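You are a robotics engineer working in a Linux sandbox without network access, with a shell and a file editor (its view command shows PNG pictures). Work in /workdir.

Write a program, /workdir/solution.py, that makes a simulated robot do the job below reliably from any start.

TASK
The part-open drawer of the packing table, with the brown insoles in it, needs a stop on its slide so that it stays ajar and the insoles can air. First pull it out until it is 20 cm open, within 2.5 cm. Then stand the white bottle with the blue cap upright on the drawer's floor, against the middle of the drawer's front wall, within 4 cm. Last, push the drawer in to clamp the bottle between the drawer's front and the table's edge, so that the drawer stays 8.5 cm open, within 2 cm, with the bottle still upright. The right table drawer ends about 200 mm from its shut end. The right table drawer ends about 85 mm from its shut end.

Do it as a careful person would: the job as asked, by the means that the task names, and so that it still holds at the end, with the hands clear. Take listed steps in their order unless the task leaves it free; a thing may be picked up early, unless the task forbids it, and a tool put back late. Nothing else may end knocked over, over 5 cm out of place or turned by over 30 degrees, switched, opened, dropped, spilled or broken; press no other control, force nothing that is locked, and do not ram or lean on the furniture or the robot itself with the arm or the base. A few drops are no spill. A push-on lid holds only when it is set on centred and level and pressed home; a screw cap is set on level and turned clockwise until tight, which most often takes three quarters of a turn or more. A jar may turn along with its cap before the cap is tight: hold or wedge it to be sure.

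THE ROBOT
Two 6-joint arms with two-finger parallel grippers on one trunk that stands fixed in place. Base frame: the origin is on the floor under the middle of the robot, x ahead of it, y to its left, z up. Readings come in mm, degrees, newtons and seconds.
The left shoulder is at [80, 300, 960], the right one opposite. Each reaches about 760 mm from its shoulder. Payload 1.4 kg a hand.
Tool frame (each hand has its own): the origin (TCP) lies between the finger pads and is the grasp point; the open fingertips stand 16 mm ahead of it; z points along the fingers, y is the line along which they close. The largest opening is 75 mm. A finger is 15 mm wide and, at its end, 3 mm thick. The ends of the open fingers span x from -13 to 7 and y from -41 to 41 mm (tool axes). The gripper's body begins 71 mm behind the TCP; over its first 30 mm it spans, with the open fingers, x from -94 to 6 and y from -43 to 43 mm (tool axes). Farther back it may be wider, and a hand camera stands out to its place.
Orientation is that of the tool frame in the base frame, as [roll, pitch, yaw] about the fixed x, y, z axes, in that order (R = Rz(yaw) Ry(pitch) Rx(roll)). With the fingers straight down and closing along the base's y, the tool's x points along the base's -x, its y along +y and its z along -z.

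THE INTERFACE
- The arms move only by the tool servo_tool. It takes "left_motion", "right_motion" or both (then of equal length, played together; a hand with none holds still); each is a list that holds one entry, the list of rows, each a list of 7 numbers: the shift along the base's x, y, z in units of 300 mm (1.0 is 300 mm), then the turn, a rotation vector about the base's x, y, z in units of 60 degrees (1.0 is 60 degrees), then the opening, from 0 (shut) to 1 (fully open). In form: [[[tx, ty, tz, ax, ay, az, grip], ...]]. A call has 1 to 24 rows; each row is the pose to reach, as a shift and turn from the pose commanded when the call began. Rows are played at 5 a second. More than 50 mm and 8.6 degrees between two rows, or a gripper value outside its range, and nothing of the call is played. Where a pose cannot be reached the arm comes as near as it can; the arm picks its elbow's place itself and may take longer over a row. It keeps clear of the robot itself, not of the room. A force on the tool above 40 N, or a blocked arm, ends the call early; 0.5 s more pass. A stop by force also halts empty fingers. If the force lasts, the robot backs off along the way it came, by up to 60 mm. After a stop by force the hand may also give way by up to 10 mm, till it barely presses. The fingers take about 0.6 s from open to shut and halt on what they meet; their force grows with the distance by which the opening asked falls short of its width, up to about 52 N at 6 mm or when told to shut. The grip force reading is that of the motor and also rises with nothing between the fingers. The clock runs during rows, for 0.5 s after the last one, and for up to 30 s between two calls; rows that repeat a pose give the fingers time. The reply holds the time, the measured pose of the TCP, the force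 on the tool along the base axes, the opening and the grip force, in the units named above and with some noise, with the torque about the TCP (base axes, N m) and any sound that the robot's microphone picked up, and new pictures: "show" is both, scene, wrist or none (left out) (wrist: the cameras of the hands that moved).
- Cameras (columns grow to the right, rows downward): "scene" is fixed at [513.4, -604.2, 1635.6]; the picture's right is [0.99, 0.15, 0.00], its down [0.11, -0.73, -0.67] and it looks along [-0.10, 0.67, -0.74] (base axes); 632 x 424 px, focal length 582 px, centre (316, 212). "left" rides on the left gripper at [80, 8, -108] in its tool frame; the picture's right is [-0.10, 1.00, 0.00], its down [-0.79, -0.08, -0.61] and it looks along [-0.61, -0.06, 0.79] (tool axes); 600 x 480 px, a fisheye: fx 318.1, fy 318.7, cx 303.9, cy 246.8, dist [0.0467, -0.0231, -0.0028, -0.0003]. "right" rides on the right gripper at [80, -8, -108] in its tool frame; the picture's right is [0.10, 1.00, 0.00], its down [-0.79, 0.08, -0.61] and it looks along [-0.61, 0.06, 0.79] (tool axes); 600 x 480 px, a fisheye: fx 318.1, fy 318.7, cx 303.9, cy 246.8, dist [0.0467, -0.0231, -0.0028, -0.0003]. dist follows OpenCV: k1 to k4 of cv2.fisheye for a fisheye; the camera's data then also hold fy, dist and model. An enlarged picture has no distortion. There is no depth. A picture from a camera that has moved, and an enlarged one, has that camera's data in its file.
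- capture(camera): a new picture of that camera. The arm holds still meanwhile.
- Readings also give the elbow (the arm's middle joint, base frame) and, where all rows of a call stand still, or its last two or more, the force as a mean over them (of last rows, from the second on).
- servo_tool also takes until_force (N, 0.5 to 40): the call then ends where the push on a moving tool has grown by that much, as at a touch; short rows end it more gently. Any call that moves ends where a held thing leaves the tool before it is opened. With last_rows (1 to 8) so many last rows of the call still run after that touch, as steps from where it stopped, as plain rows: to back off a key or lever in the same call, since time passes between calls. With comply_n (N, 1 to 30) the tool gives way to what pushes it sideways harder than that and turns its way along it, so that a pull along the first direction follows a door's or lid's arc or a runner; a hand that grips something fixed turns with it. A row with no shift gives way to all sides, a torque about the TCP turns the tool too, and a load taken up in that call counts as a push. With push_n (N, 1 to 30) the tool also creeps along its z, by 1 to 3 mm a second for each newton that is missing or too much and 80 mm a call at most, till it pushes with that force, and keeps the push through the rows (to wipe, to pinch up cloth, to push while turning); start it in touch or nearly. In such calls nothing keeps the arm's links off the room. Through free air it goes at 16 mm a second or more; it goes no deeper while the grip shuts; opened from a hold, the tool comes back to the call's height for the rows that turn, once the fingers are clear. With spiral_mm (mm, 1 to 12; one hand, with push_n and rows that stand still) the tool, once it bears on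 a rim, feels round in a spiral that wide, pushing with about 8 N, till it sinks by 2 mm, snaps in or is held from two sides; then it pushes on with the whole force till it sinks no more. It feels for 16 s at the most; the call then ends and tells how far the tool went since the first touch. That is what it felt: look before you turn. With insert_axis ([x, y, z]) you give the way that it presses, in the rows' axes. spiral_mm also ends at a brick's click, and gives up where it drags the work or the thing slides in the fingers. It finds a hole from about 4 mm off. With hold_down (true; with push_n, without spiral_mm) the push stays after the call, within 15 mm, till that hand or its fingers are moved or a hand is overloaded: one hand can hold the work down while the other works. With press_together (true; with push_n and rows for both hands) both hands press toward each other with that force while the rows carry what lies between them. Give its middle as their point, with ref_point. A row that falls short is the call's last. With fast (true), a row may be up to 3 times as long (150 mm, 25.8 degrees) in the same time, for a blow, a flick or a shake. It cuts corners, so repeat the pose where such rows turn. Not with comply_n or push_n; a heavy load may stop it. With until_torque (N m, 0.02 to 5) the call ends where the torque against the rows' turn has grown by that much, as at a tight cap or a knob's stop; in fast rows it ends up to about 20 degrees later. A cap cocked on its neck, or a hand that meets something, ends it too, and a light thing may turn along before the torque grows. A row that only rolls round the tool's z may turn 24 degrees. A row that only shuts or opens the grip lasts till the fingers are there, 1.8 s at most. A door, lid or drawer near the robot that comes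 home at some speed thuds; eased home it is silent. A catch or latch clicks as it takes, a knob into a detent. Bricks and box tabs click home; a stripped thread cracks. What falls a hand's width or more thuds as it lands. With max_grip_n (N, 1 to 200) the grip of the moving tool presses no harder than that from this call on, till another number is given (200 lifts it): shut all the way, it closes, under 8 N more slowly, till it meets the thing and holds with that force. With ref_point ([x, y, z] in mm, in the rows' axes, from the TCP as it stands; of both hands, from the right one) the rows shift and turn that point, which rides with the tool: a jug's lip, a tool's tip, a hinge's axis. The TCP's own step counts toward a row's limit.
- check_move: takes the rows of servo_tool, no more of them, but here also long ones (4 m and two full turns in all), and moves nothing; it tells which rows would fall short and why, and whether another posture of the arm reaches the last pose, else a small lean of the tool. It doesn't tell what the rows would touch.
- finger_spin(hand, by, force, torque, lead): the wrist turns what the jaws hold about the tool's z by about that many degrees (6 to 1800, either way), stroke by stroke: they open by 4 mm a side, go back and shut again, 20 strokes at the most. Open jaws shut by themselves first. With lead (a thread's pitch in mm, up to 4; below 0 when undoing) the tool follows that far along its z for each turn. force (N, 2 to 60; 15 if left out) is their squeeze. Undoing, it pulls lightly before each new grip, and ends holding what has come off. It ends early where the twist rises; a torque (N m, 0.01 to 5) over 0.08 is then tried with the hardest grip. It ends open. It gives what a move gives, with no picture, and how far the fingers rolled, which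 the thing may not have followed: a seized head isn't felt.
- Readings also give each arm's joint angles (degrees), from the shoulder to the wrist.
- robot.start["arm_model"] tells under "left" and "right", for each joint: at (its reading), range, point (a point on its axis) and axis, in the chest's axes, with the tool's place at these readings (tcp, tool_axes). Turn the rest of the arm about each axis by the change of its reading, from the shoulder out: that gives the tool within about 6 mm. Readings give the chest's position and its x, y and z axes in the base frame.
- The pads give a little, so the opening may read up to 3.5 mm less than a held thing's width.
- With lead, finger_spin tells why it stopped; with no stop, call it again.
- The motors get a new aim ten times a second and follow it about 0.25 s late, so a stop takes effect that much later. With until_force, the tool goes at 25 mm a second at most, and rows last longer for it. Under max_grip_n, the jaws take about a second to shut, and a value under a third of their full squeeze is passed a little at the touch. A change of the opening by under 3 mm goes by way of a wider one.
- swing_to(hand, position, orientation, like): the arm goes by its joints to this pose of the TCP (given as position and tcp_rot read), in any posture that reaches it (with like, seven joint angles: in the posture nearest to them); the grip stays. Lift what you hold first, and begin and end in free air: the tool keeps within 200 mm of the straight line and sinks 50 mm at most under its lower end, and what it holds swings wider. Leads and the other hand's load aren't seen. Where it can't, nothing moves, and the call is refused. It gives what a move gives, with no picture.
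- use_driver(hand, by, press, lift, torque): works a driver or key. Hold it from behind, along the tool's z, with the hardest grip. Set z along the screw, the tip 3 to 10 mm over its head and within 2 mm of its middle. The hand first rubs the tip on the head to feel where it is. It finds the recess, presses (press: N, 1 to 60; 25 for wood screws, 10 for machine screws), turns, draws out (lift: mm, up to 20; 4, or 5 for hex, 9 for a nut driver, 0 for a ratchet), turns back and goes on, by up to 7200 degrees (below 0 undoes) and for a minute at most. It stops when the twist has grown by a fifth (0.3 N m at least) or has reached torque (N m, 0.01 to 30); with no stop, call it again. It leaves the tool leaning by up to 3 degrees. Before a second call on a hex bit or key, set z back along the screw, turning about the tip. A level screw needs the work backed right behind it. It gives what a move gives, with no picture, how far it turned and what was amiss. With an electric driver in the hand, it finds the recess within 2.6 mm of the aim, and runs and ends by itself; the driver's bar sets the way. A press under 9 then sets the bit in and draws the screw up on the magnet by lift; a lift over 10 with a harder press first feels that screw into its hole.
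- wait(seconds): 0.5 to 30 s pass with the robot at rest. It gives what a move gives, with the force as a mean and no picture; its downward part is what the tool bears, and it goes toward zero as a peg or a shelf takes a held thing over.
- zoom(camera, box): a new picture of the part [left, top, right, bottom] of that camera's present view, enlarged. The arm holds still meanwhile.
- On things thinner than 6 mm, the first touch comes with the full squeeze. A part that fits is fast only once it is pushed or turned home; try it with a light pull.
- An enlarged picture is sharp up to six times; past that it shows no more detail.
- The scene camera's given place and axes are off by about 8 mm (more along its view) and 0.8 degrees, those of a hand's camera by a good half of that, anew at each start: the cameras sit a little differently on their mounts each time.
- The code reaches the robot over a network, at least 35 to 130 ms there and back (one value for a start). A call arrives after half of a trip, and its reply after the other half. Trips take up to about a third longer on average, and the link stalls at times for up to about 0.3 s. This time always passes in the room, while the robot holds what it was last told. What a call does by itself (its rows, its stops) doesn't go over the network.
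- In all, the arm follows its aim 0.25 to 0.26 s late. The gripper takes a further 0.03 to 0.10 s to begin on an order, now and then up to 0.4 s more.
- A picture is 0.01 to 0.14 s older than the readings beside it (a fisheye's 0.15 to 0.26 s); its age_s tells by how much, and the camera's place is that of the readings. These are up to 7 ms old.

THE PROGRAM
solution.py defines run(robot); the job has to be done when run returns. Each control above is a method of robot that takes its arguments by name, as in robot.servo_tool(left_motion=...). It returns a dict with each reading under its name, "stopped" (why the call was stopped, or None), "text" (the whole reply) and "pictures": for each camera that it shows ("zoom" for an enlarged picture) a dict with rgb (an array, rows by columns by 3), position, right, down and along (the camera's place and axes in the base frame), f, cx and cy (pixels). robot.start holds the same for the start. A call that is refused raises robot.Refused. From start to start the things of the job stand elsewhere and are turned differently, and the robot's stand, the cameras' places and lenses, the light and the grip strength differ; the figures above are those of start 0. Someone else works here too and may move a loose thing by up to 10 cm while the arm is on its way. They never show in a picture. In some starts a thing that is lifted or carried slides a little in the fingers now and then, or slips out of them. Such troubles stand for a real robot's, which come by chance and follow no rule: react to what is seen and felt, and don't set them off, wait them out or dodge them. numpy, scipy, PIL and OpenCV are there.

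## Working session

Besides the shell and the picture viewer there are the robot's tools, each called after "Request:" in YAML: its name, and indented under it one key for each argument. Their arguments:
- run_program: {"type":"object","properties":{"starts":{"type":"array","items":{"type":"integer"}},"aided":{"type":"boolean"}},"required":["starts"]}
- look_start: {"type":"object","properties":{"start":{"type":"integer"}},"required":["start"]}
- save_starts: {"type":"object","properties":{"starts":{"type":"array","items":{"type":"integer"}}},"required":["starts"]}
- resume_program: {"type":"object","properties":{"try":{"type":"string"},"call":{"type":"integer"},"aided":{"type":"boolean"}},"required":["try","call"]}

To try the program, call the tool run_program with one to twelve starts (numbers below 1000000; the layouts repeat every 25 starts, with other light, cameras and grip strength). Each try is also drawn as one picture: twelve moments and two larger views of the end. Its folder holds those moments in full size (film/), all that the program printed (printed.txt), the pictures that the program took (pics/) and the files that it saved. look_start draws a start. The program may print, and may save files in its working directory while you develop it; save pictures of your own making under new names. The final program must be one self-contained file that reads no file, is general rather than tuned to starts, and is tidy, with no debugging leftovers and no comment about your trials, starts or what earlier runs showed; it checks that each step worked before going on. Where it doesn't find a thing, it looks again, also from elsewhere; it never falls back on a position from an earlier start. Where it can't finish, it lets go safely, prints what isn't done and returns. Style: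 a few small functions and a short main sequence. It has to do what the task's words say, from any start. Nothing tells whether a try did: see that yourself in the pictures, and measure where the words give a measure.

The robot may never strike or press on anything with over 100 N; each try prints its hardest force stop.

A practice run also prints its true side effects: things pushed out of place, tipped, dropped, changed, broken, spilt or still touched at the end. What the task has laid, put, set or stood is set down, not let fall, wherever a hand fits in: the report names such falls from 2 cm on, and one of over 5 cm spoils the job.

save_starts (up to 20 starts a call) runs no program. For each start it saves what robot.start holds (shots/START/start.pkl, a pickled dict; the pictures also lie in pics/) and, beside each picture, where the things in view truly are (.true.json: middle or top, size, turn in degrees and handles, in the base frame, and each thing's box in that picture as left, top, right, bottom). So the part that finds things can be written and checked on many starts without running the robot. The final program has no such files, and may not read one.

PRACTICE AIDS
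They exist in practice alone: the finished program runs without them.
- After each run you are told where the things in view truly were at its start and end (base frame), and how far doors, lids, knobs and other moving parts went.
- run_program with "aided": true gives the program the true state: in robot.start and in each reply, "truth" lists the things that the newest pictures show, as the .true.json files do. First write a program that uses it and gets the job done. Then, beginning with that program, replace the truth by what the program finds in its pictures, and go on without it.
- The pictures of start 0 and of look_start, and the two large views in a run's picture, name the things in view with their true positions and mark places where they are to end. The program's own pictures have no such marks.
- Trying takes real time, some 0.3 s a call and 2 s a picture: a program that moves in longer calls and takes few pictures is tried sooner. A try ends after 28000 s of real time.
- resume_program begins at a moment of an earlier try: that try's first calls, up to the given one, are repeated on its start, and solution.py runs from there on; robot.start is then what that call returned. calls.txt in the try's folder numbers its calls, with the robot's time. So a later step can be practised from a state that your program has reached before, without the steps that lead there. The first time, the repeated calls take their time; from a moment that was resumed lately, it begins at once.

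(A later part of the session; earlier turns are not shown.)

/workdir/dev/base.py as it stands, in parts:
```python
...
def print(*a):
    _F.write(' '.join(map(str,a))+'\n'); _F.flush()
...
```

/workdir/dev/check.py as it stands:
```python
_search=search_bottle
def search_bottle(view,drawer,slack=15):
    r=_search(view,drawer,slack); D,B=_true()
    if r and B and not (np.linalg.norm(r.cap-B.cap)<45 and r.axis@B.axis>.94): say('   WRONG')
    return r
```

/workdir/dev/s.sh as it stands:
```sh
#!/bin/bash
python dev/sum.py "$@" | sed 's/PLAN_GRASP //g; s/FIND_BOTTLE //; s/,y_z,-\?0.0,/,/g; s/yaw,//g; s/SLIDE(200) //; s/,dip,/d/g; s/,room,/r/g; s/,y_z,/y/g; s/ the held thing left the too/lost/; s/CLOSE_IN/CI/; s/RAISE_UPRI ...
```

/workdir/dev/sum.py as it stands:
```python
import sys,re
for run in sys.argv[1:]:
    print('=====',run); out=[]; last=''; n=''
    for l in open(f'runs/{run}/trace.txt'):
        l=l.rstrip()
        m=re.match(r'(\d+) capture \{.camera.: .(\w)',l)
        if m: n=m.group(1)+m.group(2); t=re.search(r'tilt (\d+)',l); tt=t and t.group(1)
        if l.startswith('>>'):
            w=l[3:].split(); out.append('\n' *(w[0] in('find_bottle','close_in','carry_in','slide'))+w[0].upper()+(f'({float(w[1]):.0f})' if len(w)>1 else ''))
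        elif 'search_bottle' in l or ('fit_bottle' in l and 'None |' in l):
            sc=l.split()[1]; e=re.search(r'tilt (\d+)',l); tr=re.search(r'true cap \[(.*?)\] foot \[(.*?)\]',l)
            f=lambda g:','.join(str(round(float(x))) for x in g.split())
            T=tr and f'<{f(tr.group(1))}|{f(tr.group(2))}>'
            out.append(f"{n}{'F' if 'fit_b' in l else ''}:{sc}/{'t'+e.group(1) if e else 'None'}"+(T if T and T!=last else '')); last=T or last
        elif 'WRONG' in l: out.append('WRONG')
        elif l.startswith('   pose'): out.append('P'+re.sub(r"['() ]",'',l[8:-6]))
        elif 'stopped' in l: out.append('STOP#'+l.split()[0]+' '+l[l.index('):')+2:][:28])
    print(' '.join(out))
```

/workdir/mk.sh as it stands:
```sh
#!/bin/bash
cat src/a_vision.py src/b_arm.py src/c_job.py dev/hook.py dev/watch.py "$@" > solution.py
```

Request:
run_program:
  starts: [110,211,313,414,516,617,718,819,920,1022,1123,1224]

```text
start 110: the program ran to its end; ended at 206 s after 125 calls; force stops 0; side effects: none; picture: runs/026_start110/film.png
truly, at the start (base frame, mm): right table drawer middle [609.0, 80.0, 732.0], slid to 140.0 (shut 0.0, open 340.0); sole wash bottle middle [647.0, 13.0, 919.0], turned 84.0 degrees; inside of the right drawer top [683.0, 80.0, 704.0], turned -90.0 degrees; right insole middle [645.0, 199.0, 709.0], turned -92.0 degrees; right insole middle [651.0, 201.0, 706.0], turned -89.0 degrees; emergency stop button middle [679.0, -522.0, 929.0], slid to 0.0 (shut 0.0, open 8.0); lid middle [647.0, 13.0, 993.0], turned 83.0 degrees; red stop button middle [679.0, -588.0, 912.0], slid to -0.0 (shut 0.0, open 4.0); green start button middle [679.0, -636.0, 912.0], slid to -0.0 (shut 0.0, open 4.0)
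truly, at the end (base frame, mm): right table drawer middle [666.0, 80.0, 732.0], slid to 82.8 (shut 0.0, open 340.0); sole wash bottle middle [571.0, 78.0, 783.0], turned 75.0 degrees; lid middle [570.0, 78.0, 858.0], turned 75.0 degrees; emergency stop button middle [679.0, -522.0, 929.0], slid to 0.0 (shut 0.0, open 8.0); right insole middle [702.0, 199.0, 709.0], turned -92.0 degrees; right insole middle [709.0, 201.0, 706.0], turned -89.0 degrees; red stop button middle [679.0, -588.0, 912.0], slid to -0.0 (shut 0.0, open 4.0); green start button middle [679.0, -636.0, 912.0], slid to -0.0 (shut 0.0, open 4.0)
truly, parts that move: right table drawer slides from 0 (shut) to 340 (open) mm: 140 at the start, 82.8 to 200.5 on the way, 82.8 at the end; emergency stop button slides from 0 (shut) to 8 (open) mm: 0 at the start, 0 to 0 on the way, 0 at the end; red stop button slides from 0 (shut) to 4 (open) mm: -0 at the start, -0 to -0 on the way, -0 at the end; green start button slides from 0 (shut) to 4 (open) mm: -0 at the start, -0 to -0 on the way, -0 at the end; detector power button slides from 0 (shut) to 3 (open) mm: -0 at the start, -0 to -0 on the way, -0 at the end; small right shoe strap turns from 0 (shut) to 47 (open) degrees: 22 at the start, 22 to 22 on the way, 22 at the end; small right shoe strap middle turns from 0 (shut) to 43 (open) degrees: 17.9 at the start, 17.9 to 17.9 on the way, 17.9 at the end; small right shoe tongue turns from 0 (shut) to -55 (open) degrees: -50 at the start, -50 to -50 on the way, -50 at the end

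start 211: the program ran to its end; ended at 130 s after 76 calls; force stops 0; side effects: none; picture: runs/026_start211/film.png
truly, at the start (base frame, mm): right table drawer middle [609.0, 30.0, 732.0], slid to 140.0 (shut 0.0, open 340.0); sole wash bottle middle [645.0, -5.0, 919.0], turned -13.0 degrees; right insole middle [645.0, 149.0, 709.0], turned -92.0 degrees; right insole middle [651.0, 151.0, 706.0], turned -89.0 degrees; emergency stop button middle [679.0, -572.0, 929.0], slid to 0.0 (shut 0.0, open 8.0); lid middle [645.0, -5.0, 993.0], turned -14.0 degrees; red stop button middle [679.0, -638.0, 912.0], slid to -0.0 (shut 0.0, open 4.0)
truly, at the end (base frame, mm): right table drawer middle [666.0, 30.0, 732.0], slid to 82.8 (shut 0.0, open 340.0); sole wash bottle middle [571.0, 28.0, 783.0], turned -15.0 degrees; lid middle [571.0, 28.0, 858.0], turned -15.0 degrees; right insole middle [702.0, 149.0, 709.0], turned -92.0 degrees; right insole middle [709.0, 151.0, 706.0], turned -89.0 degrees; emergency stop button middle [679.0, -572.0, 929.0], slid to 0.0 (shut 0.0, open 8.0); red stop button middle [679.0, -638.0, 912.0], slid to -0.0 (shut 0.0, open 4.0)
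truly, parts that move: right table drawer slides from 0 (shut) to 340 (open) mm: 140 at the start, 82.8 to 197.9 on the way, 82.8 at the end; emergency stop button slides from 0 (shut) to 8 (open) mm: 0 at the start, 0 to 0 on the way, 0 at the end; red stop button slides from 0 (shut) to 4 (open) mm: -0 at the start, -0 to -0 on the way, -0 at the end; small right shoe strap turns from 0 (shut) to 47 (open) degrees: 22 at the start, 22 to 22 on the way, 22 at the end; small right shoe tongue turns from 0 (shut) to -55 (open) degrees: -50 at the start, -50 to -50 on the way, -50 at the end; small right shoe strap middle turns from 0 (shut) to 43 (open) degrees: 17.9 at the start, 17.9 to 17.9 on the way, 17.9 at the end; detector power button slides from 0 (shut) to 3 (open) mm: -0 at the start, -0 to -0 on the way, -0 at the end; small right shoe strap root turns from 0 (shut) to 33 (open) degrees: 8 at the start, 8 to 8 on the way, 8 at the end

start 313: the program ran to its end; ended at 129 s after 79 calls; force stops 0; side effects: none; picture: runs/026_start313/film.png
truly, at the start (base frame, mm): right table drawer middle [659.0, 30.0, 732.0], slid to 140.0 (shut 0.0, open 340.0); sole wash bottle middle [708.0, -46.0, 919.0], turned 161.0 degrees; right insole middle [695.0, 149.0, 709.0], turned -92.0 degrees; right insole middle [701.0, 151.0, 706.0], turned -89.0 degrees; lid middle [708.0, -46.0, 993.0], turned 161.0 degrees; emergency stop button middle [729.0, -572.0, 929.0], slid to 0.0 (shut 0.0, open 8.0)
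truly, at the end (base frame, mm): right table drawer middle [714.0, 30.0, 732.0], slid to 84.7 (shut 0.0, open 340.0); sole wash bottle middle [620.0, 33.0, 783.0], turned 149.0 degrees; lid middle [619.0, 33.0, 858.0], turned 149.0 degrees; right insole middle [750.0, 149.0, 709.0], turned -92.0 degrees; emergency stop button middle [729.0, -572.0, 929.0], slid to 0.0 (shut 0.0, open 8.0); right insole middle [757.0, 151.0, 706.0], turned -89.0 degrees
truly, parts that move: right table drawer slides from 0 (shut) to 340 (open) mm: 140 at the start, 84.6 to 201.2 on the way, 84.7 at the end; emergency stop button slides from 0 (shut) to 8 (open) mm: 0 at the start, 0 to 0 on the way, 0 at the end; detector power button slides from 0 (shut) to 3 (open) mm: -0 at the start, -0 to -0 on the way, -0 at the end; small right shoe strap turns from 0 (shut) to 47 (open) degrees: 22 at the start, 22 to 22 on the way, 22 at the end; small right shoe strap middle turns from 0 (shut) to 43 (open) degrees: 17.9 at the start, 17.9 to 17.9 on the way, 17.9 at the end; small right shoe strap root turns from 0 (shut) to 33 (open) degrees: 8 at the start, 8 to 8 on the way, 8 at the end

start 414: the program ran to its end; ended at 164 s after 97 calls; force stops 0; side effects: none; picture: runs/026_start414/film.png
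truly, at the start (base frame, mm): right table drawer middle [609.0, 80.0, 732.0], slid to 140.0 (shut 0.0, open 340.0); sole wash bottle middle [660.0, 27.0, 919.0], turned 153.0 degrees; inside of the right drawer top [683.0, 80.0, 704.0], turned -90.0 degrees; right insole middle [645.0, 199.0, 709.0], turned -92.0 degrees; right insole middle [651.0, 201.0, 706.0], turned -89.0 degrees; emergency stop button middle [679.0, -522.0, 929.0], slid to 0.0 (shut 0.0, open 8.0); lid middle [660.0, 27.0, 993.0], turned 153.0 degrees; red stop button middle [679.0, -588.0, 912.0], slid to -0.0 (shut 0.0, open 4.0); green start button middle [679.0, -636.0, 912.0], slid to -0.0 (shut 0.0, open 4.0)
truly, at the end (base frame, mm): right table drawer middle [664.0, 80.0, 732.0], slid to 84.6 (shut 0.0, open 340.0); sole wash bottle middle [571.0, 77.0, 783.0], turned 149.0 degrees; inside of the right drawer top [738.0, 80.0, 704.0], turned -90.0 degrees; lid middle [569.0, 78.0, 858.0], turned 149.0 degrees; emergency stop button middle [679.0, -522.0, 929.0], slid to 0.0 (shut 0.0, open 8.0); right insole middle [700.0, 199.0, 709.0], turned -92.0 degrees; right insole middle [707.0, 201.0, 706.0], turned -89.0 degrees; red stop button middle [679.0, -588.0, 912.0], slid to -0.0 (shut 0.0, open 4.0); green start button middle [679.0, -636.0, 912.0], slid to -0.0 (shut 0.0, open 4.0)
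truly, parts that move: right table drawer slides from 0 (shut) to 340 (open) mm: 140 at the start, 84.6 to 198.1 on the way, 84.6 at the end; emergency stop button slides from 0 (shut) to 8 (open) mm: 0 at the start, 0 to 0 on the way, 0 at the end; red stop button slides from 0 (shut) to 4 (open) mm: -0 at the start, -0 to -0 on the way, -0 at the end; green start button slides from 0 (shut) to 4 (open) mm: -0 at the start, -0 to -0 on the way, -0 at the end; detector power button slides from 0 (shut) to 3 (open) mm: -0 at the start, -0 to -0 on the way, -0 at the end; small right shoe strap turns from 0 (shut) to 47 (open) degrees: 22 at the start, 22 to 22 on the way, 22 at the end; small right shoe tongue turns from 0 (shut) to -55 (open) degrees: -50 at the start, -50 to -50 on the way, -50 at the end; small right shoe strap middle turns from 0 (shut) to 43 (open) degrees: 17.9 at the start, 17.9 to 17.9 on the way, 17.9 at the end

start 516: the program ran to its end; ended at 175 s after 105 calls; force stops 0; side effects: none; picture: runs/026_start516/film.png
truly, at the start (base frame, mm): right table drawer middle [659.0, 30.0, 732.0], slid to 140.0 (shut 0.0, open 340.0); sole wash bottle middle [708.0, -18.0, 919.0], turned -66.0 degrees; right insole middle [695.0, 149.0, 709.0], turned -92.0 degrees; right insole middle [701.0, 151.0, 706.0], turned -89.0 degrees; lid middle [708.0, -18.0, 993.0], turned -66.0 degrees; emergency stop button middle [729.0, -572.0, 929.0], slid to 0.0 (shut 0.0, open 8.0)
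truly, at the end (base frame, mm): right table drawer middle [715.0, 30.0, 732.0], slid to 84.3 (shut 0.0, open 340.0); sole wash bottle middle [620.0, 24.0, 783.0], turned -83.0 degrees; lid middle [620.0, 24.0, 858.0], turned -83.0 degrees; right insole middle [751.0, 149.0, 709.0], turned -92.0 degrees; emergency stop button middle [729.0, -572.0, 929.0], slid to 0.0 (shut 0.0, open 8.0); right insole middle [757.0, 151.0, 706.0], turned -89.0 degrees
truly, parts that move: right table drawer slides from 0 (shut) to 340 (open) mm: 140 at the start, 84.3 to 200.9 on the way, 84.3 at the end; emergency stop button slides from 0 (shut) to 8 (open) mm: 0 at the start, 0 to 0 on the way, 0 at the end; detector power button slides from 0 (shut) to 3 (open) mm: -0 at the start, -0 to -0 on the way, -0 at the end; small right shoe strap turns from 0 (shut) to 47 (open) degrees: 22 at the start, 22 to 22 on the way, 22 at the end; small right shoe strap middle turns from 0 (shut) to 43 (open) degrees: 17.9 at the start, 17.9 to 17.9 on the way, 17.9 at the end; small right shoe strap root turns from 0 (shut) to 33 (open) degrees: 8 at the start, 8 to 8 on the way, 8 at the end

start 617: the program ran to its end; ended at 127 s after 77 calls; force stops 0; side effects: none; picture: runs/026_start617/film.png
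truly, at the start (base frame, mm): right table drawer middle [609.0, -20.0, 732.0], slid to 140.0 (shut 0.0, open 340.0); sole wash bottle middle [660.0, -42.0, 919.0], turned 112.0 degrees; inside of the right drawer top [683.0, -20.0, 704.0], turned -90.0 degrees; right insole middle [645.0, 99.0, 709.0], turned -92.0 degrees; right insole middle [651.0, 101.0, 706.0], turned -89.0 degrees; lid middle [660.0, -42.0, 993.0], turned 112.0 degrees; emergency stop button middle [679.0, -622.0, 929.0], slid to 0.0 (shut 0.0, open 8.0); left insole middle [752.0, -129.0, 706.0], turned -90.0 degrees
truly, at the end (base frame, mm): right table drawer middle [664.0, -20.0, 732.0], slid to 84.8 (shut 0.0, open 340.0); sole wash bottle middle [570.0, -17.0, 783.0], turned 122.0 degrees; inside of the right drawer top [738.0, -20.0, 704.0], turned -90.0 degrees; lid middle [570.0, -17.0, 858.0], turned 122.0 degrees; right insole middle [700.0, 99.0, 709.0], turned -92.0 degrees; right insole middle [707.0, 101.0, 706.0], turned -89.0 degrees; emergency stop button middle [679.0, -622.0, 929.0], slid to 0.0 (shut 0.0, open 8.0)
truly, parts that move: right table drawer slides from 0 (shut) to 340 (open) mm: 140 at the start, 84.7 to 198.1 on the way, 84.8 at the end; emergency stop button slides from 0 (shut) to 8 (open) mm: 0 at the start, 0 to 0 on the way, 0 at the end; detector power button slides from 0 (shut) to 3 (open) mm: -0 at the start, -0 to -0 on the way, -0 at the end

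start 718: the program ran to its end; ended at 131 s after 75 calls; force stops 0; side effects: none; picture: runs/026_start718/film.png
truly, at the start (base frame, mm): right table drawer middle [609.0, 30.0, 732.0], slid to 140.0 (shut 0.0, open 340.0); sole wash bottle middle [658.0, -17.0, 919.0], turned -24.0 degrees; right insole middle [645.0, 149.0, 709.0], turned -92.0 degrees; right insole middle [651.0, 151.0, 706.0], turned -89.0 degrees; emergency stop button middle [679.0, -572.0, 929.0], slid to 0.0 (shut 0.0, open 8.0); lid middle [658.0, -17.0, 993.0], turned -24.0 degrees; red stop button middle [679.0, -638.0, 912.0], slid to -0.0 (shut 0.0, open 4.0)
truly, at the end (base frame, mm): right table drawer middle [665.0, 30.0, 732.0], slid to 83.9 (shut 0.0, open 340.0); sole wash bottle middle [571.0, 34.0, 783.0], turned -10.0 degrees; inside of the right drawer top [739.0, 30.0, 704.0], turned -90.0 degrees; lid middle [571.0, 34.0, 858.0], turned -10.0 degrees; right insole middle [701.0, 149.0, 709.0], turned -92.0 degrees; right insole middle [707.0, 151.0, 706.0], turned -89.0 degrees; emergency stop button middle [679.0, -572.0, 929.0], slid to 0.0 (shut 0.0, open 8.0); red stop button middle [679.0, -638.0, 912.0], slid to -0.0 (shut 0.0, open 4.0)
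truly, parts that move: right table drawer slides from 0 (shut) to 340 (open) mm: 140 at the start, 83.9 to 201.6 on the way, 83.9 at the end; emergency stop button slides from 0 (shut) to 8 (open) mm: 0 at the start, 0 to 0 on the way, 0 at the end; red stop button slides from 0 (shut) to 4 (open) mm: -0 at the start, -0 to -0 on the way, -0 at the end; detector power button slides from 0 (shut) to 3 (open) mm: -0 at the start, -0 to -0 on the way, -0 at the end; small right shoe strap turns from 0 (shut) to 47 (open) degrees: 22 at the start, 22 to 22 on the way, 22 at the end; small right shoe strap middle turns from 0 (shut) to 43 (open) degrees: 17.9 at the start, 17.9 to 17.9 on the way, 17.9 at the end; small right shoe tongue turns from 0 (shut) to -55 (open) degrees: -50 at the start, -50 to -50 on the way, -50 at the end; small right shoe strap root turns from 0 (shut) to 33 (open) degrees: 8 at the start, 8 to 8 on the way, 8 at the end

start 819: the program ran to its end; ended at 125 s after 73 calls; force stops 0; side effects: none; picture: runs/026_start819/film.png
truly, at the start (base frame, mm): right table drawer middle [609.0, 30.0, 732.0], slid to 140.0 (shut 0.0, open 340.0); sole wash bottle middle [654.0, -4.0, 919.0], turned -83.0 degrees; right insole middle [645.0, 149.0, 709.0], turned -92.0 degrees; right insole middle [651.0, 151.0, 706.0], turned -89.0 degrees; emergency stop button middle [679.0, -572.0, 929.0], slid to 0.0 (shut 0.0, open 8.0); lid middle [654.0, -4.0, 993.0], turned -83.0 degrees; red stop button middle [679.0, -638.0, 912.0], slid to -0.0 (shut 0.0, open 4.0)
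truly, at the end (base frame, mm): right table drawer middle [665.0, 30.0, 732.0], slid to 84.1 (shut 0.0, open 340.0); sole wash bottle middle [571.0, 30.0, 783.0], turned -69.0 degrees; lid middle [570.0, 30.0, 858.0], turned -69.0 degrees; right insole middle [701.0, 149.0, 709.0], turned -92.0 degrees; right insole middle [707.0, 151.0, 706.0], turned -89.0 degrees; emergency stop button middle [679.0, -572.0, 929.0], slid to 0.0 (shut 0.0, open 8.0); red stop button middle [679.0, -638.0, 912.0], slid to -0.0 (shut 0.0, open 4.0)
truly, parts that move: right table drawer slides from 0 (shut) to 340 (open) mm: 140 at the start, 84.1 to 197.6 on the way, 84.1 at the end; emergency stop button slides from 0 (shut) to 8 (open) mm: 0 at the start, 0 to 0 on the way, 0 at the end; red stop button slides from 0 (shut) to 4 (open) mm: -0 at the start, -0 to -0 on the way, -0 at the end; detector power button slides from 0 (shut) to 3 (open) mm: -0 at the start, -0 to -0 on the way, -0 at the end; small right shoe strap turns from 0 (shut) to 47 (open) degrees: 22 at the start, 22 to 22 on the way, 22 at the end; small right shoe tongue turns from 0 (shut) to -55 (open) degrees: -50 at the start, -50 to -50 on the way, -50 at the end; small right shoe strap middle turns from 0 (shut) to 43 (open) degrees: 17.9 at the start, 17.9 to 17.9 on the way, 17.9 at the end; small right shoe strap root turns from 0 (shut) to 33 (open) degrees: 8 at the start, 8 to 8 on the way, 8 at the end

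start 920: the program ran to its end; ended at 130 s after 76 calls; force stops 0; side effects: none; picture: runs/026_start920/film.png
truly, at the start (base frame, mm): right table drawer middle [609.0, 30.0, 732.0], slid to 140.0 (shut 0.0, open 340.0); sole wash bottle middle [648.0, -11.0, 919.0], turned 81.0 degrees; inside of the right drawer top [683.0, 30.0, 704.0], turned -90.0 degrees; right insole middle [645.0, 149.0, 709.0], turned -92.0 degrees; right insole middle [651.0, 151.0, 706.0], turned -89.0 degrees; emergency stop button middle [679.0, -572.0, 929.0], slid to 0.0 (shut 0.0, open 8.0); lid middle [648.0, -11.0, 993.0], turned 81.0 degrees; red stop button middle [679.0, -638.0, 912.0], slid to -0.0 (shut 0.0, open 4.0)
truly, at the end (base frame, mm): right table drawer middle [664.0, 30.0, 732.0], slid to 84.6 (shut 0.0, open 340.0); sole wash bottle middle [570.0, 32.0, 783.0], turned 95.0 degrees; lid middle [570.0, 31.0, 858.0], turned 95.0 degrees; right insole middle [700.0, 149.0, 709.0], turned -92.0 degrees; right insole middle [707.0, 151.0, 706.0], turned -89.0 degrees; emergency stop button middle [679.0, -572.0, 929.0], slid to 0.0 (shut 0.0, open 8.0); red stop button middle [679.0, -638.0, 912.0], slid to -0.0 (shut 0.0, open 4.0)
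truly, parts that move: right table drawer slides from 0 (shut) to 340 (open) mm: 140 at the start, 84.6 to 200.9 on the way, 84.6 at the end; emergency stop button slides from 0 (shut) to 8 (open) mm: 0 at the start, 0 to 0 on the way, 0 at the end; red stop button slides from 0 (shut) to 4 (open) mm: -0 at the start, -0 to -0 on the way, -0 at the end; detector power button slides from 0 (shut) to 3 (open) mm: -0 at the start, -0 to -0 on the way, -0 at the end; small right shoe strap root turns from 0 (shut) to 33 (open) degrees: 8 at the start, 8 to 8 on the way, 8 at the end

start 1022: the program ran to its end; ended at 142 s after 82 calls; force stops 0; side effects: none; picture: runs/026_start1022/film.png
truly, at the start (base frame, mm): right table drawer middle [609.0, -20.0, 732.0], slid to 140.0 (shut 0.0, open 340.0); sole wash bottle middle [667.0, -52.0, 919.0], turned 109.0 degrees; right insole middle [645.0, 99.0, 709.0], turned -92.0 degrees; right insole middle [651.0, 101.0, 706.0], turned -89.0 degrees; lid middle [667.0, -52.0, 993.0], turned 109.0 degrees; emergency stop button middle [679.0, -622.0, 929.0], slid to 0.0 (shut 0.0, open 8.0); left insole middle [752.0, -129.0, 706.0], turned -90.0 degrees
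truly, at the end (base frame, mm): right table drawer middle [664.0, -20.0, 732.0], slid to 84.6 (shut 0.0, open 340.0); sole wash bottle middle [570.0, -17.0, 783.0], turned 117.0 degrees; inside of the right drawer top [738.0, -20.0, 704.0], turned -90.0 degrees; lid middle [570.0, -17.0, 858.0], turned 117.0 degrees; right insole middle [700.0, 99.0, 709.0], turned -92.0 degrees; right insole middle [707.0, 101.0, 706.0], turned -89.0 degrees; emergency stop button middle [679.0, -622.0, 929.0], slid to 0.0 (shut 0.0, open 8.0)
truly, parts that move: right table drawer slides from 0 (shut) to 340 (open) mm: 140 at the start, 84.6 to 199.9 on the way, 84.6 at the end; emergency stop button slides from 0 (shut) to 8 (open) mm: 0 at the start, 0 to 0 on the way, 0 at the end; detector power button slides from 0 (shut) to 3 (open) mm: -0 at the start, -0 to -0 on the way, -0 at the end; small right shoe strap turns from 0 (shut) to 47 (open) degrees: 22 at the start, 22 to 22 on the way, 22 at the end; small right shoe strap middle turns from 0 (shut) to 43 (open) degrees: 17.9 at the start, 17.9 to 17.9 on the way, 17.9 at the end; small right shoe strap root turns from 0 (shut) to 33 (open) degrees: 8 at the start, 8 to 8 on the way, 8 at the end

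start 1123: the program ran to its end; ended at 128 s after 79 calls; force stops 0; side effects: none; picture: runs/026_start1123/film.png
truly, at the start (base frame, mm): right table drawer middle [659.0, 80.0, 732.0], slid to 140.0 (shut 0.0, open 340.0); sole wash bottle middle [699.0, 29.0, 919.0], turned 78.0 degrees; inside of the right drawer top [733.0, 80.0, 704.0], turned -90.0 degrees; right insole middle [695.0, 199.0, 709.0], turned -92.0 degrees; right insole middle [701.0, 201.0, 706.0], turned -89.0 degrees; emergency stop button middle [729.0, -522.0, 929.0], slid to 0.0 (shut 0.0, open 8.0); lid middle [699.0, 29.0, 993.0], turned 78.0 degrees; red stop button middle [729.0, -588.0, 912.0], slid to -0.0 (shut 0.0, open 4.0)
truly, at the end (base frame, mm): right table drawer middle [714.0, 80.0, 732.0], slid to 84.6 (shut 0.0, open 340.0); sole wash bottle middle [620.0, 82.0, 783.0], turned 85.0 degrees; lid middle [620.0, 82.0, 858.0], turned 85.0 degrees; emergency stop button middle [729.0, -522.0, 929.0], slid to 0.0 (shut 0.0, open 8.0); right insole middle [750.0, 199.0, 709.0], turned -92.0 degrees; right insole middle [757.0, 201.0, 706.0], turned -89.0 degrees; red stop button middle [729.0, -588.0, 912.0], slid to -0.0 (shut 0.0, open 4.0)
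truly, parts that move: right table drawer slides from 0 (shut) to 340 (open) mm: 140 at the start, 84.6 to 196.9 on the way, 84.6 at the end; emergency stop button slides from 0 (shut) to 8 (open) mm: 0 at the start, 0 to 0 on the way, 0 at the end; red stop button slides from 0 (shut) to 4 (open) mm: -0 at the start, -0 to -0 on the way, -0 at the end; small right shoe strap turns from 0 (shut) to 47 (open) degrees: 22 at the start, 22 to 22 on the way, 22 at the end; small right shoe tongue turns from 0 (shut) to -55 (open) degrees: -50 at the start, -50 to -50 on the way, -50 at the end; small right shoe strap middle turns from 0 (shut) to 43 (open) degrees: 17.9 at the start, 17.9 to 17.9 on the way, 17.9 at the end; detector power button slides from 0 (shut) to 3 (open) mm: -0 at the start, -0 to -0 on the way, -0 at the end; small right shoe strap root turns from 0 (shut) to 33 (open) degrees: 8 at the start, 8 to 8 on the way, 8 at the end

start 1224: the program ran to its end; ended at 130 s after 78 calls; force stops 0; side effects: none; picture: runs/026_start1224/film.png
truly, at the start (base frame, mm): right table drawer middle [609.0, 30.0, 732.0], slid to 140.0 (shut 0.0, open 340.0); sole wash bottle middle [648.0, -42.0, 919.0], turned -20.0 degrees; inside of the right drawer top [683.0, 30.0, 704.0], turned -90.0 degrees; right insole middle [645.0, 149.0, 709.0], turned -92.0 degrees; right insole middle [651.0, 151.0, 706.0], turned -89.0 degrees; lid middle [648.0, -42.0, 993.0], turned -20.0 degrees; emergency stop button middle [679.0, -572.0, 929.0], slid to 0.0 (shut 0.0, open 8.0); red stop button middle [679.0, -638.0, 912.0], slid to -0.0 (shut 0.0, open 4.0)
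truly, at the end (base frame, mm): right table drawer middle [665.0, 30.0, 732.0], slid to 83.4 (shut 0.0, open 340.0); sole wash bottle middle [571.0, 30.0, 783.0], turned -13.0 degrees; lid middle [571.0, 30.0, 858.0], turned -13.0 degrees; right insole middle [701.0, 149.0, 709.0], turned -92.0 degrees; right insole middle [708.0, 151.0, 706.0], turned -89.0 degrees; emergency stop button middle [679.0, -572.0, 929.0], slid to 0.0 (shut 0.0, open 8.0); red stop button middle [679.0, -638.0, 912.0], slid to -0.0 (shut 0.0, open 4.0)
truly, parts that move: right table drawer slides from 0 (shut) to 340 (open) mm: 140 at the start, 83.4 to 198.2 on the way, 83.4 at the end; emergency stop button slides from 0 (shut) to 8 (open) mm: 0 at the start, 0 to 0 on the way, 0 at the end; red stop button slides from 0 (shut) to 4 (open) mm: -0 at the start, -0 to -0 on the way, -0 at the end; detector power button slides from 0 (shut) to 3 (open) mm: -0 at the start, -0 to -0 on the way, -0 at the end; small right shoe strap turns from 0 (shut) to 47 (open) degrees: 22 at the start, 22 to 22 on the way, 22 at the end; small right shoe strap middle turns from 0 (shut) to 43 (open) degrees: 17.9 at the start, 17.9 to 17.9 on the way, 17.9 at the end
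```

```bash
cd /workdir && ls runs/026_start110; sed -n '28,52p' runs/026_start110/calls.txt | cut -c1-220; grep -c "" runs/026_start110/calls.txt; grep -il "left the tool" runs/026_*/*.txt
```

```text
calls.txt
film
film.png
pics
printed.txt
solution.py
28 47.6 s servo_tool
29 48.6 s servo_tool
30 48.6 s capture
31 51.4 s servo_tool
32 52.4 s servo_tool
33 53.3 s servo_tool
34 54.2 s servo_tool
35 56.2 s servo_tool
36 57.4 s servo_tool
37 58.5 s servo_tool
38 61.1 s servo_tool
39 62.3 s servo_tool
40 64.5 s servo_tool
41 67.8 s servo_tool
42 68.8 s servo_tool
43 68.8 s capture
44 73.4 s servo_tool
45 74.3 s servo_tool
46 74.4 s capture
47 77.3 s servo_tool
48 77.3 s capture
49 80.3 s servo_tool
50 81.2 s servo_tool
51 81.2 s capture
52 84.3 s servo_tool
125
```

```bash
cd /workdir && cat > dev/mont.py <<'E'
import sys,glob,cv2,numpy as np,os
ims=[]
for a in sys.argv[1:]:
    run,rng=a.split(':'); lo,hi=map(int,rng.split('-'))
    for f in sorted(glob.glob(f'runs/{run}/pics/*.png')):
        n=int(os.path.basename(f)[:3])
        if lo<=n<=hi:
            im=cv2.resize(cv2.imread(f),(260,200),interpolation=cv2.INTER_AREA); cv2.putText(im,run[9:]+' '+os.path.basename(f)[:-4],(3,14),0,.5,(0,255,255),1); ims.append(im)
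while len(ims)%6: ims.append(0*ims[0])
cv2.imwrite('pics/a.png',np.vstack([np.hstack(ims[i:i+6]) for i in range(0,len(ims),6)]))
E
for s in 110 414 516 211; do echo $s $(ls runs/026_start$s/pics | grep png | sed 's/.png//; s/_\(.\).*/\1/; s/^0*//' | tr '\n' ' '); done; python dev/mont.py 026_start110:30-100
```

```text
110 l r s 1s 2r 3l 8l 19l 24s 27l 29l 33l 36l 53r 57r 59r 63r 74r 78s 79r 80l 81s 86r 90l 95l 98l 101l 110r 114r 116r 119r 129r 136l 146l 151s
414 l r s 1s 2r 3l 8l 21l 26s 29l 31l 35l 37l 49s 50r 51l 52s 56l 60l 64l 66l 78r 81r 84r 87r 98r 104l 115l 120s
516 l r s 1s 2r 3l 8l 21l 26s 30r 34r 38r 40r 53s 54r 55l 56s 60l 63l 68l 71l 85r 87r 90r 93r 105r 112l 124l 129s
211 l r s 1s 2r 3l 8l 19l 24s 28l 32l 34l 37l 48r 52r 54r 58r 69r 77l 89l 94s
```

View /workdir/pics/a.png

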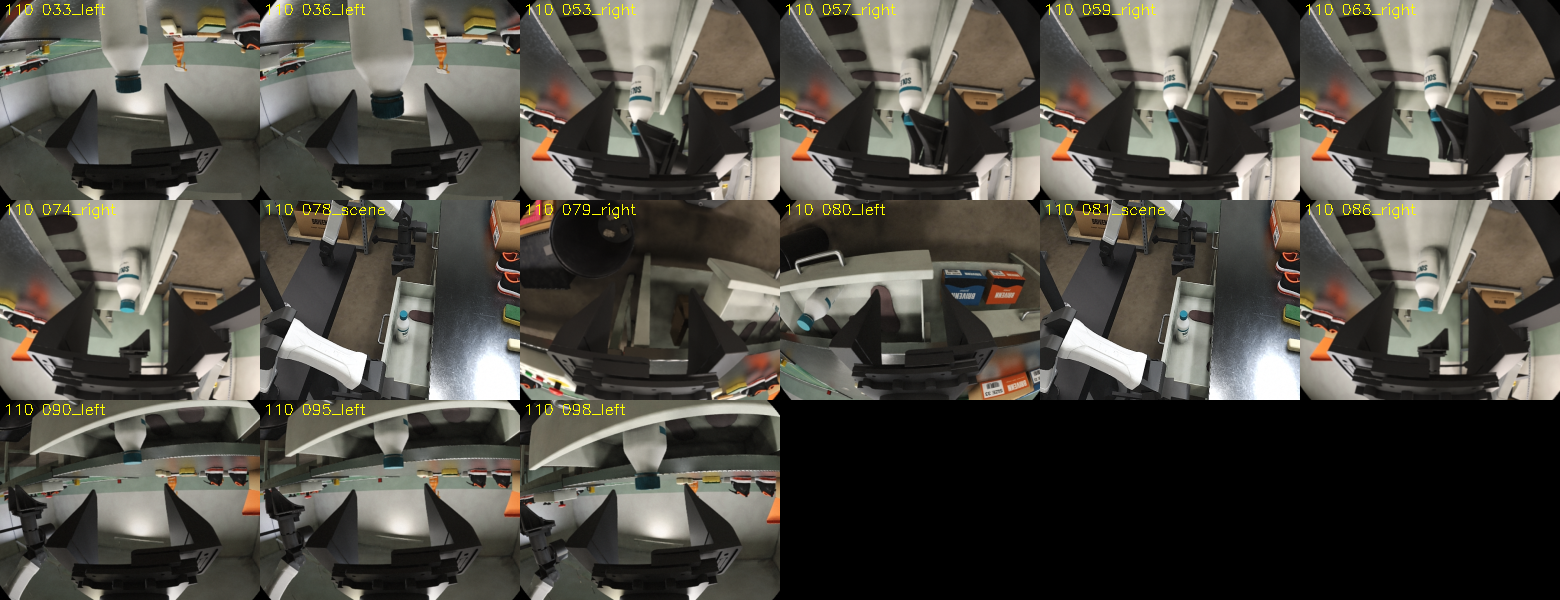

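```bash
cd /workdir && ./mk.sh dev/check.py
```

```text
(no output)
```

Request:
run_program:
  starts: [110,414,516]
  aided: true

```text
start 110: the program ran to its end; ended at 121 s after 77 calls; force stops 0; side effects: none; picture: runs/027_start110/film.png
truly, at the start (base frame, mm): right table drawer middle [609.0, 80.0, 732.0], slid to 140.0 (shut 0.0, open 340.0); sole wash bottle middle [647.0, 13.0, 919.0], turned 84.0 degrees; inside of the right drawer top [683.0, 80.0, 704.0], turned -90.0 degrees; right insole middle [645.0, 199.0, 709.0], turned -92.0 degrees; right insole middle [651.0, 201.0, 706.0], turned -89.0 degrees; emergency stop button middle [679.0, -522.0, 929.0], slid to 0.0 (shut 0.0, open 8.0); lid middle [647.0, 13.0, 993.0], turned 83.0 degrees; red stop button middle [679.0, -588.0, 912.0], slid to -0.0 (shut 0.0, open 4.0); green start button middle [679.0, -636.0, 912.0], slid to -0.0 (shut 0.0, open 4.0)
truly, at the end (base frame, mm): right table drawer middle [666.0, 80.0, 732.0], slid to 83.3 (shut 0.0, open 340.0); sole wash bottle middle [571.0, 77.0, 783.0], turned 77.0 degrees; lid middle [571.0, 77.0, 858.0], turned 77.0 degrees; emergency stop button middle [679.0, -522.0, 929.0], slid to 0.0 (shut 0.0, open 8.0); right insole middle [702.0, 199.0, 709.0], turned -92.0 degrees; right insole middle [708.0, 201.0, 706.0], turned -89.0 degrees; red stop button middle [679.0, -588.0, 912.0], slid to -0.0 (shut 0.0, open 4.0); green start button middle [679.0, -636.0, 912.0], slid to -0.0 (shut 0.0, open 4.0)
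truly, parts that move: right table drawer slides from 0 (shut) to 340 (open) mm: 140 at the start, 83.3 to 199.9 on the way, 83.3 at the end; emergency stop button slides from 0 (shut) to 8 (open) mm: 0 at the start, 0 to 0 on the way, 0 at the end; red stop button slides from 0 (shut) to 4 (open) mm: -0 at the start, -0 to -0 on the way, -0 at the end; green start button slides from 0 (shut) to 4 (open) mm: -0 at the start, -0 to -0 on the way, -0 at the end; small right shoe strap turns from 0 (shut) to 47 (open) degrees: 22 at the start, 22 to 22 on the way, 22 at the end; detector power button slides from 0 (shut) to 3 (open) mm: -0 at the start, -0 to -0 on the way, -0 at the end; small right shoe strap middle turns from 0 (shut) to 43 (open) degrees: 17.9 at the start, 17.9 to 17.9 on the way, 17.9 at the end; small right shoe tongue turns from 0 (shut) to -55 (open) degrees: -50 at the start, -50 to -50 on the way, -50 at the end

start 414: the program ran to its end; ended at 166 s after 105 calls; force stops 0; side effects: none; picture: runs/027_start414/film.png
truly, at the start (base frame, mm): right table drawer middle [609.0, 80.0, 732.0], slid to 140.0 (shut 0.0, open 340.0); sole wash bottle middle [660.0, 27.0, 919.0], turned 153.0 degrees; inside of the right drawer top [683.0, 80.0, 704.0], turned -90.0 degrees; right insole middle [645.0, 199.0, 709.0], turned -92.0 degrees; right insole middle [651.0, 201.0, 706.0], turned -89.0 degrees; emergency stop button middle [679.0, -522.0, 929.0], slid to 0.0 (shut 0.0, open 8.0); lid middle [660.0, 27.0, 993.0], turned 153.0 degrees; red stop button middle [679.0, -588.0, 912.0], slid to -0.0 (shut 0.0, open 4.0); green start button middle [679.0, -636.0, 912.0], slid to -0.0 (shut 0.0, open 4.0)
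truly, at the end (base frame, mm): right table drawer middle [664.0, 80.0, 732.0], slid to 84.6 (shut 0.0, open 340.0); sole wash bottle middle [570.0, 76.0, 783.0], turned 154.0 degrees; inside of the right drawer top [738.0, 80.0, 704.0], turned -90.0 degrees; lid middle [570.0, 76.0, 858.0], turned 154.0 degrees; emergency stop button middle [679.0, -522.0, 929.0], slid to 0.0 (shut 0.0, open 8.0); right insole middle [700.0, 199.0, 709.0], turned -92.0 degrees; right insole middle [707.0, 201.0, 706.0], turned -89.0 degrees; red stop button middle [679.0, -588.0, 912.0], slid to -0.0 (shut 0.0, open 4.0); green start button middle [679.0, -636.0, 912.0], slid to -0.0 (shut 0.0, open 4.0)
truly, parts that move: right table drawer slides from 0 (shut) to 340 (open) mm: 140 at the start, 84.6 to 198.4 on the way, 84.6 at the end; emergency stop button slides from 0 (shut) to 8 (open) mm: 0 at the start, 0 to 0 on the way, 0 at the end; red stop button slides from 0 (shut) to 4 (open) mm: -0 at the start, -0 to -0 on the way, -0 at the end; green start button slides from 0 (shut) to 4 (open) mm: -0 at the start, -0 to -0 on the way, -0 at the end; detector power button slides from 0 (shut) to 3 (open) mm: -0 at the start, -0 to -0 on the way, -0 at the end; small right shoe strap turns from 0 (shut) to 47 (open) degrees: 22 at the start, 22 to 22 on the way, 22 at the end; small right shoe tongue turns from 0 (shut) to -55 (open) degrees: -50 at the start, -50 to -50 on the way, -50 at the end; small right shoe strap middle turns from 0 (shut) to 43 (open) degrees: 17.9 at the start, 17.9 to 17.9 on the way, 17.9 at the end

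start 516: the program ran to its end; ended at 191 s after 120 calls; force stops 0; side effects: none; picture: runs/027_start516/film.png
truly, at the start (base frame, mm): right table drawer middle [659.0, 30.0, 732.0], slid to 140.0 (shut 0.0, open 340.0); sole wash bottle middle [708.0, -18.0, 919.0], turned -66.0 degrees; right insole middle [695.0, 149.0, 709.0], turned -92.0 degrees; right insole middle [701.0, 151.0, 706.0], turned -89.0 degrees; lid middle [708.0, -18.0, 993.0], turned -66.0 degrees; emergency stop button middle [729.0, -572.0, 929.0], slid to 0.0 (shut 0.0, open 8.0)
truly, at the end (base frame, mm): right table drawer middle [715.0, 30.0, 732.0], slid to 84.1 (shut 0.0, open 340.0); sole wash bottle middle [620.0, 26.0, 783.0], turned -81.0 degrees; lid middle [620.0, 26.0, 858.0], turned -81.0 degrees; right insole middle [751.0, 149.0, 709.0], turned -92.0 degrees; emergency stop button middle [729.0, -572.0, 929.0], slid to 0.0 (shut 0.0, open 8.0); right insole middle [757.0, 151.0, 706.0], turned -89.0 degrees
truly, parts that move: right table drawer slides from 0 (shut) to 340 (open) mm: 140 at the start, 84.1 to 200 on the way, 84.1 at the end; emergency stop button slides from 0 (shut) to 8 (open) mm: 0 at the start, 0 to 0 on the way, 0 at the end; detector power button slides from 0 (shut) to 3 (open) mm: -0 at the start, -0 to -0 on the way, -0 at the end; small right shoe strap turns from 0 (shut) to 47 (open) degrees: 22 at the start, 22 to 22 on the way, 22 at the end; small right shoe strap middle turns from 0 (shut) to 43 (open) degrees: 17.9 at the start, 17.9 to 17.9 on the way, 17.9 at the end; small right shoe strap root turns from 0 (shut) to 33 (open) degrees: 8 at the start, 8 to 8 on the way, 8 at the end
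```

```bash
cd /workdir && cp keep/clean2.py solution.py; M=30 W=260 dev/s.sh 027_start{110,414,516}; awk '/>> carry_in/{p=1} p{print} />> let_go/{n++} n&&/fit_bottle/{exit}' runs/027_start110/trace.txt | grep -v "^[0-9]* R t\|capture" | cut -c1-185
```

```text
===== 027_start110
CARRY LOWER(22) YES 
SLIDE(85) YES
===== 027_start414
CARRY_IN STOP#40 lost 
48s:0.44/t0<199,-28,289|199,-28,136> Pleft,-20d30r136 
CI 51l:0.41/t1 Pleft,-20d30r137 
CARRY 73rF:0.16/None<34,2,173|32,0,20> 76rF:0.16/None<31,3,172|33,-1,19> LOWER(21) YES 
SLIDE(85) YES
===== 027_start516
CARRY_IN STOP#37 lost 
57s:0.31/t1<109,9,153|109,9,0> 60r:0.33/t1 Pleft,-20d30r16 
CI 64l:0.47/t1 Pleft,-20d30r17 
CARRY LOWER(25) YES 
SLIDE(85) YES
>> carry_in
34 L t 53.0 3 d [ 0.  0. 30.] [0. 0. 0.] -> [646.9, 15.1, 989.0] [178.4, 65.8, 158.3] F [-6.2, 3.6, -4.9] gap 30.0 54.6 
35 L t 54.2 3 d [ 6.7 -3.  27.4] [-2.  -3.9  0.1] -> [652.4, 14.3, 1000.8] [179.1, 67.9, 159.0] F [-1.7, 0.1, -3.8] gap 30.0 55.0 
36 L t 56.7 10 d [-161.4   64.6   25.6] [-1.1 -2.  -5. ] -> [496.6, 79.7, 1034.1] [-178.3, 70.8, 157.1] F [4.1, -2.4, -1.5] gap 30.0 54.6 
37 L t 58.9 8 d [  -5.6   -0.8 -138.7] [ 0.9  0.3 -0.6] -> [486.7, 79.6, 908.0] [-179.7, 71.3, 155.1] F [-0.2, -0.7, 0.5] gap 30.0 54.7 
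38 L t 59.8 2 d [  4.3  -0.7 -12.6] [0.6 0.9 0.1] -> [487.0, 80.7, 890.8] [179.8, 69.9, 154.5] F [-4.3, 1.6, 0.5] gap 30.0 55.3 
>> line_up
   drawer 0.29 [426.6  80.5 703.   -0.4 199.3] err [ 3.6  0.5 -1.  -0.4 -0.5] fix [-0.7 -0.6 -2.1] 0.8 s
   fit_bottle 0.31 cap [ 56.5  -2.  197.2] foot [56.   0.3 44.2] tilt 1 | true cap [ 57.   2. 195.] foot [57.  -0.1 42. ] abs err [ 3.1 -3.9  1.1] 1.5 s
41 L t 66.9 4 d [-11.6  -1.7 -14.2] [-0.9 -0.2 -0. ] -> [479.4, 77.1, 882.3] [-179.8, 71.2, 154.7] F [0.1, -0.2, 0.5] gap 30.0 55.1 
42 L t 67.8 2 d [-4.   1.9 -5.7] [-0.2  0.9  0.2] -> [474.6, 79.5, 875.4] [-179.1, 70.3, 155.5] F [0.1, -0.6, 0.0] gap 30.0 55.3 
   fit_bottle 0.28 cap [ 45.   -0.7 180.4] foot [45.2 -1.8 27.4] tilt 0 | true cap [ 46.   2. 179.] foot [43.9 -0.1 26. ] abs err [ 2.6 -2.5  0.4] 1.5 s
44 L t 70.6 3 d [-12.   -0.4  -5.4] [0.4 0.1 0. ] -> [462.5, 77.9, 868.0] [-179.5, 69.8, 154.8] F [1.5, -0.3, -0.9] gap 30.0 55.4 
   fit_bottle 0.24 cap [ 33.4  -2.7 172.8] foot [31.7 -2.5 19.8] tilt 1 | true cap [ 34.   0. 172.] foot [32.  0. 19.] abs err [ 3.  -2.5 -0.3] 1.6 s
46 L t 73.1 2 d [-5.4  1.3 -1.8] [-0.1 -0.6  0. ] -> [459.0, 80.7, 868.7] [-179.9, 71.2, 154.9] F [1.5, -1.1, -0.3] gap 30.0 55.1 
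47 L t 74.1 2 d [-1.9 -1.5 -2.5] [ 0.4  0.7 -0.5] -> [458.6, 80.2, 868.8] [179.8, 71.2, 154.8] F [2.0, 0.2, -2.9] gap 30.0 55.2 
   fit_bottle 0.22 cap [ 30.   -6.8 177.1] foot [26.9 -9.5 24.1] tilt 2 | true cap [ 30.   3. 173.] foot [32.1  0.9 20. ] abs err [ 3.6 -9.5  3. ] 1.5 s
>> lower 22.30973995557892
49 L t 76.9 4 d [ -0.  -0. -10.] [0. 0. 0.] -> [458.9, 79.8, 860.3] [179.7, 71.0, 154.7] F [0.6, 0.4, -0.7] gap 30.0 55.2 
50 L t 78.1 3 d [-0.  -0.  -6.9] [0. 0. 0.] -> [459.0, 79.5, 853.2] [179.6, 70.9, 154.7] F [0.9, 1.3, -0.6] gap 30.0 54.9 
51 L t 79.0 2 d [-0.  -0.  -3.4] [0. 0. 0.] -> [459.1, 79.7, 850.9] [179.7, 71.0, 154.7] F [1.4, -0.2, 0.3] gap 30.0 54.9 
52 L t 80.1 2 d [-0.  -0.  -2.5] [0. 0. 0.] -> [459.3, 79.3, 849.6] [179.7, 71.2, 154.7] F [0.6, 0.3, 3.8] gap 30.0 54.9 
53 L t 81.0 2 d [-0.  -0.  -2.5] [0. 0. 0.] -> [459.7, 78.3, 849.8] [-180.0, 71.7, 154.9] F [0.6, -0.9, 2.0] gap 30.0 55.4 
>> let_go
54 L t 82.8 5 d [0. 0. 0.] [0. 0. 0.] -> [461.1, 77.0, 853.1] [-179.7, 72.6, 155.0] F [-0.5, 1.0, 0.6] gap 67.9 0.0 
55 L t 84.3 5 d [-25.9  12.2  59. ] [0. 0. 0.] -> [439.4, 84.8, 918.5] [-179.0, 74.2, 155.2] F [2.0, -1.7, -0.7] gap 67.9 0.0 
56 L t 87.2 12 d [-42.7 215.  -33.2] [17.  72.8 21.4] -> [392.3, 297.3, 885.6] [-179.3, -0.2, -179.9] F [-4.7, -0.1, -1.0] gap 67.9 0.0 
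57 L t 88.2 2 d [ 4.4  2.5 -0.3] [ 0.5 -0.2 -0.5] -> [397.8, 300.6, 884.8] [-179.7, 0.0, 179.6] F [-3.3, -0.7, 0.0] gap 67.9 0.1 
>> stands
   drawer 0.33 [425.7  79.9 702.5  -0.4 199.3] err [ 2.7 -0.1 -1.5 -0.4 -0.6] fix [-0.7 -0.3 -2.1] 0.8 s
   fit_bottle 0.36 cap [ 35.   -1.7 153.9] foot [34.2 -2.1  0.9] tilt 0 | true cap [ 35.  -3. 153.] foot [35. -3.  0.] abs err [ 2.7  0.9 -0.7] 1.5 s
```

```bash
cd /workdir && cat > dev/off.py <<'E'
import sys,json,cv2,numpy as np
sys.path.insert(0,'/workdir'); import solution as m
np.set_printoptions(precision=1,suppress=True)
def load(run,name):
    j=json.load(open(f'runs/{run}/pics/{name}.json')); j['rgb']=cv2.imread(f'runs/{run}/pics/{name}.png')[...,::-1].copy(); return j
run=sys.argv[1]; print(load(run,sys.argv[2]).keys())
ims=[cv2.resize(load(run,n)['rgb'][40:340,200:460,::-1],None,fx=1.2,fy=1.2,interpolation=cv2.INTER_CUBIC) for n in sys.argv[2:]]
cv2.imwrite('pics/a.png',np.hstack(ims))
E
python dev/off.py 026_start110 053_right 057_right 063_right 074_right 129_right
```

```text
dict_keys(['position', 'right', 'down', 'along', 'f', 'cx', 'cy', 'fy', 'dist', 'model', 'age_s', 'rgb'])
```

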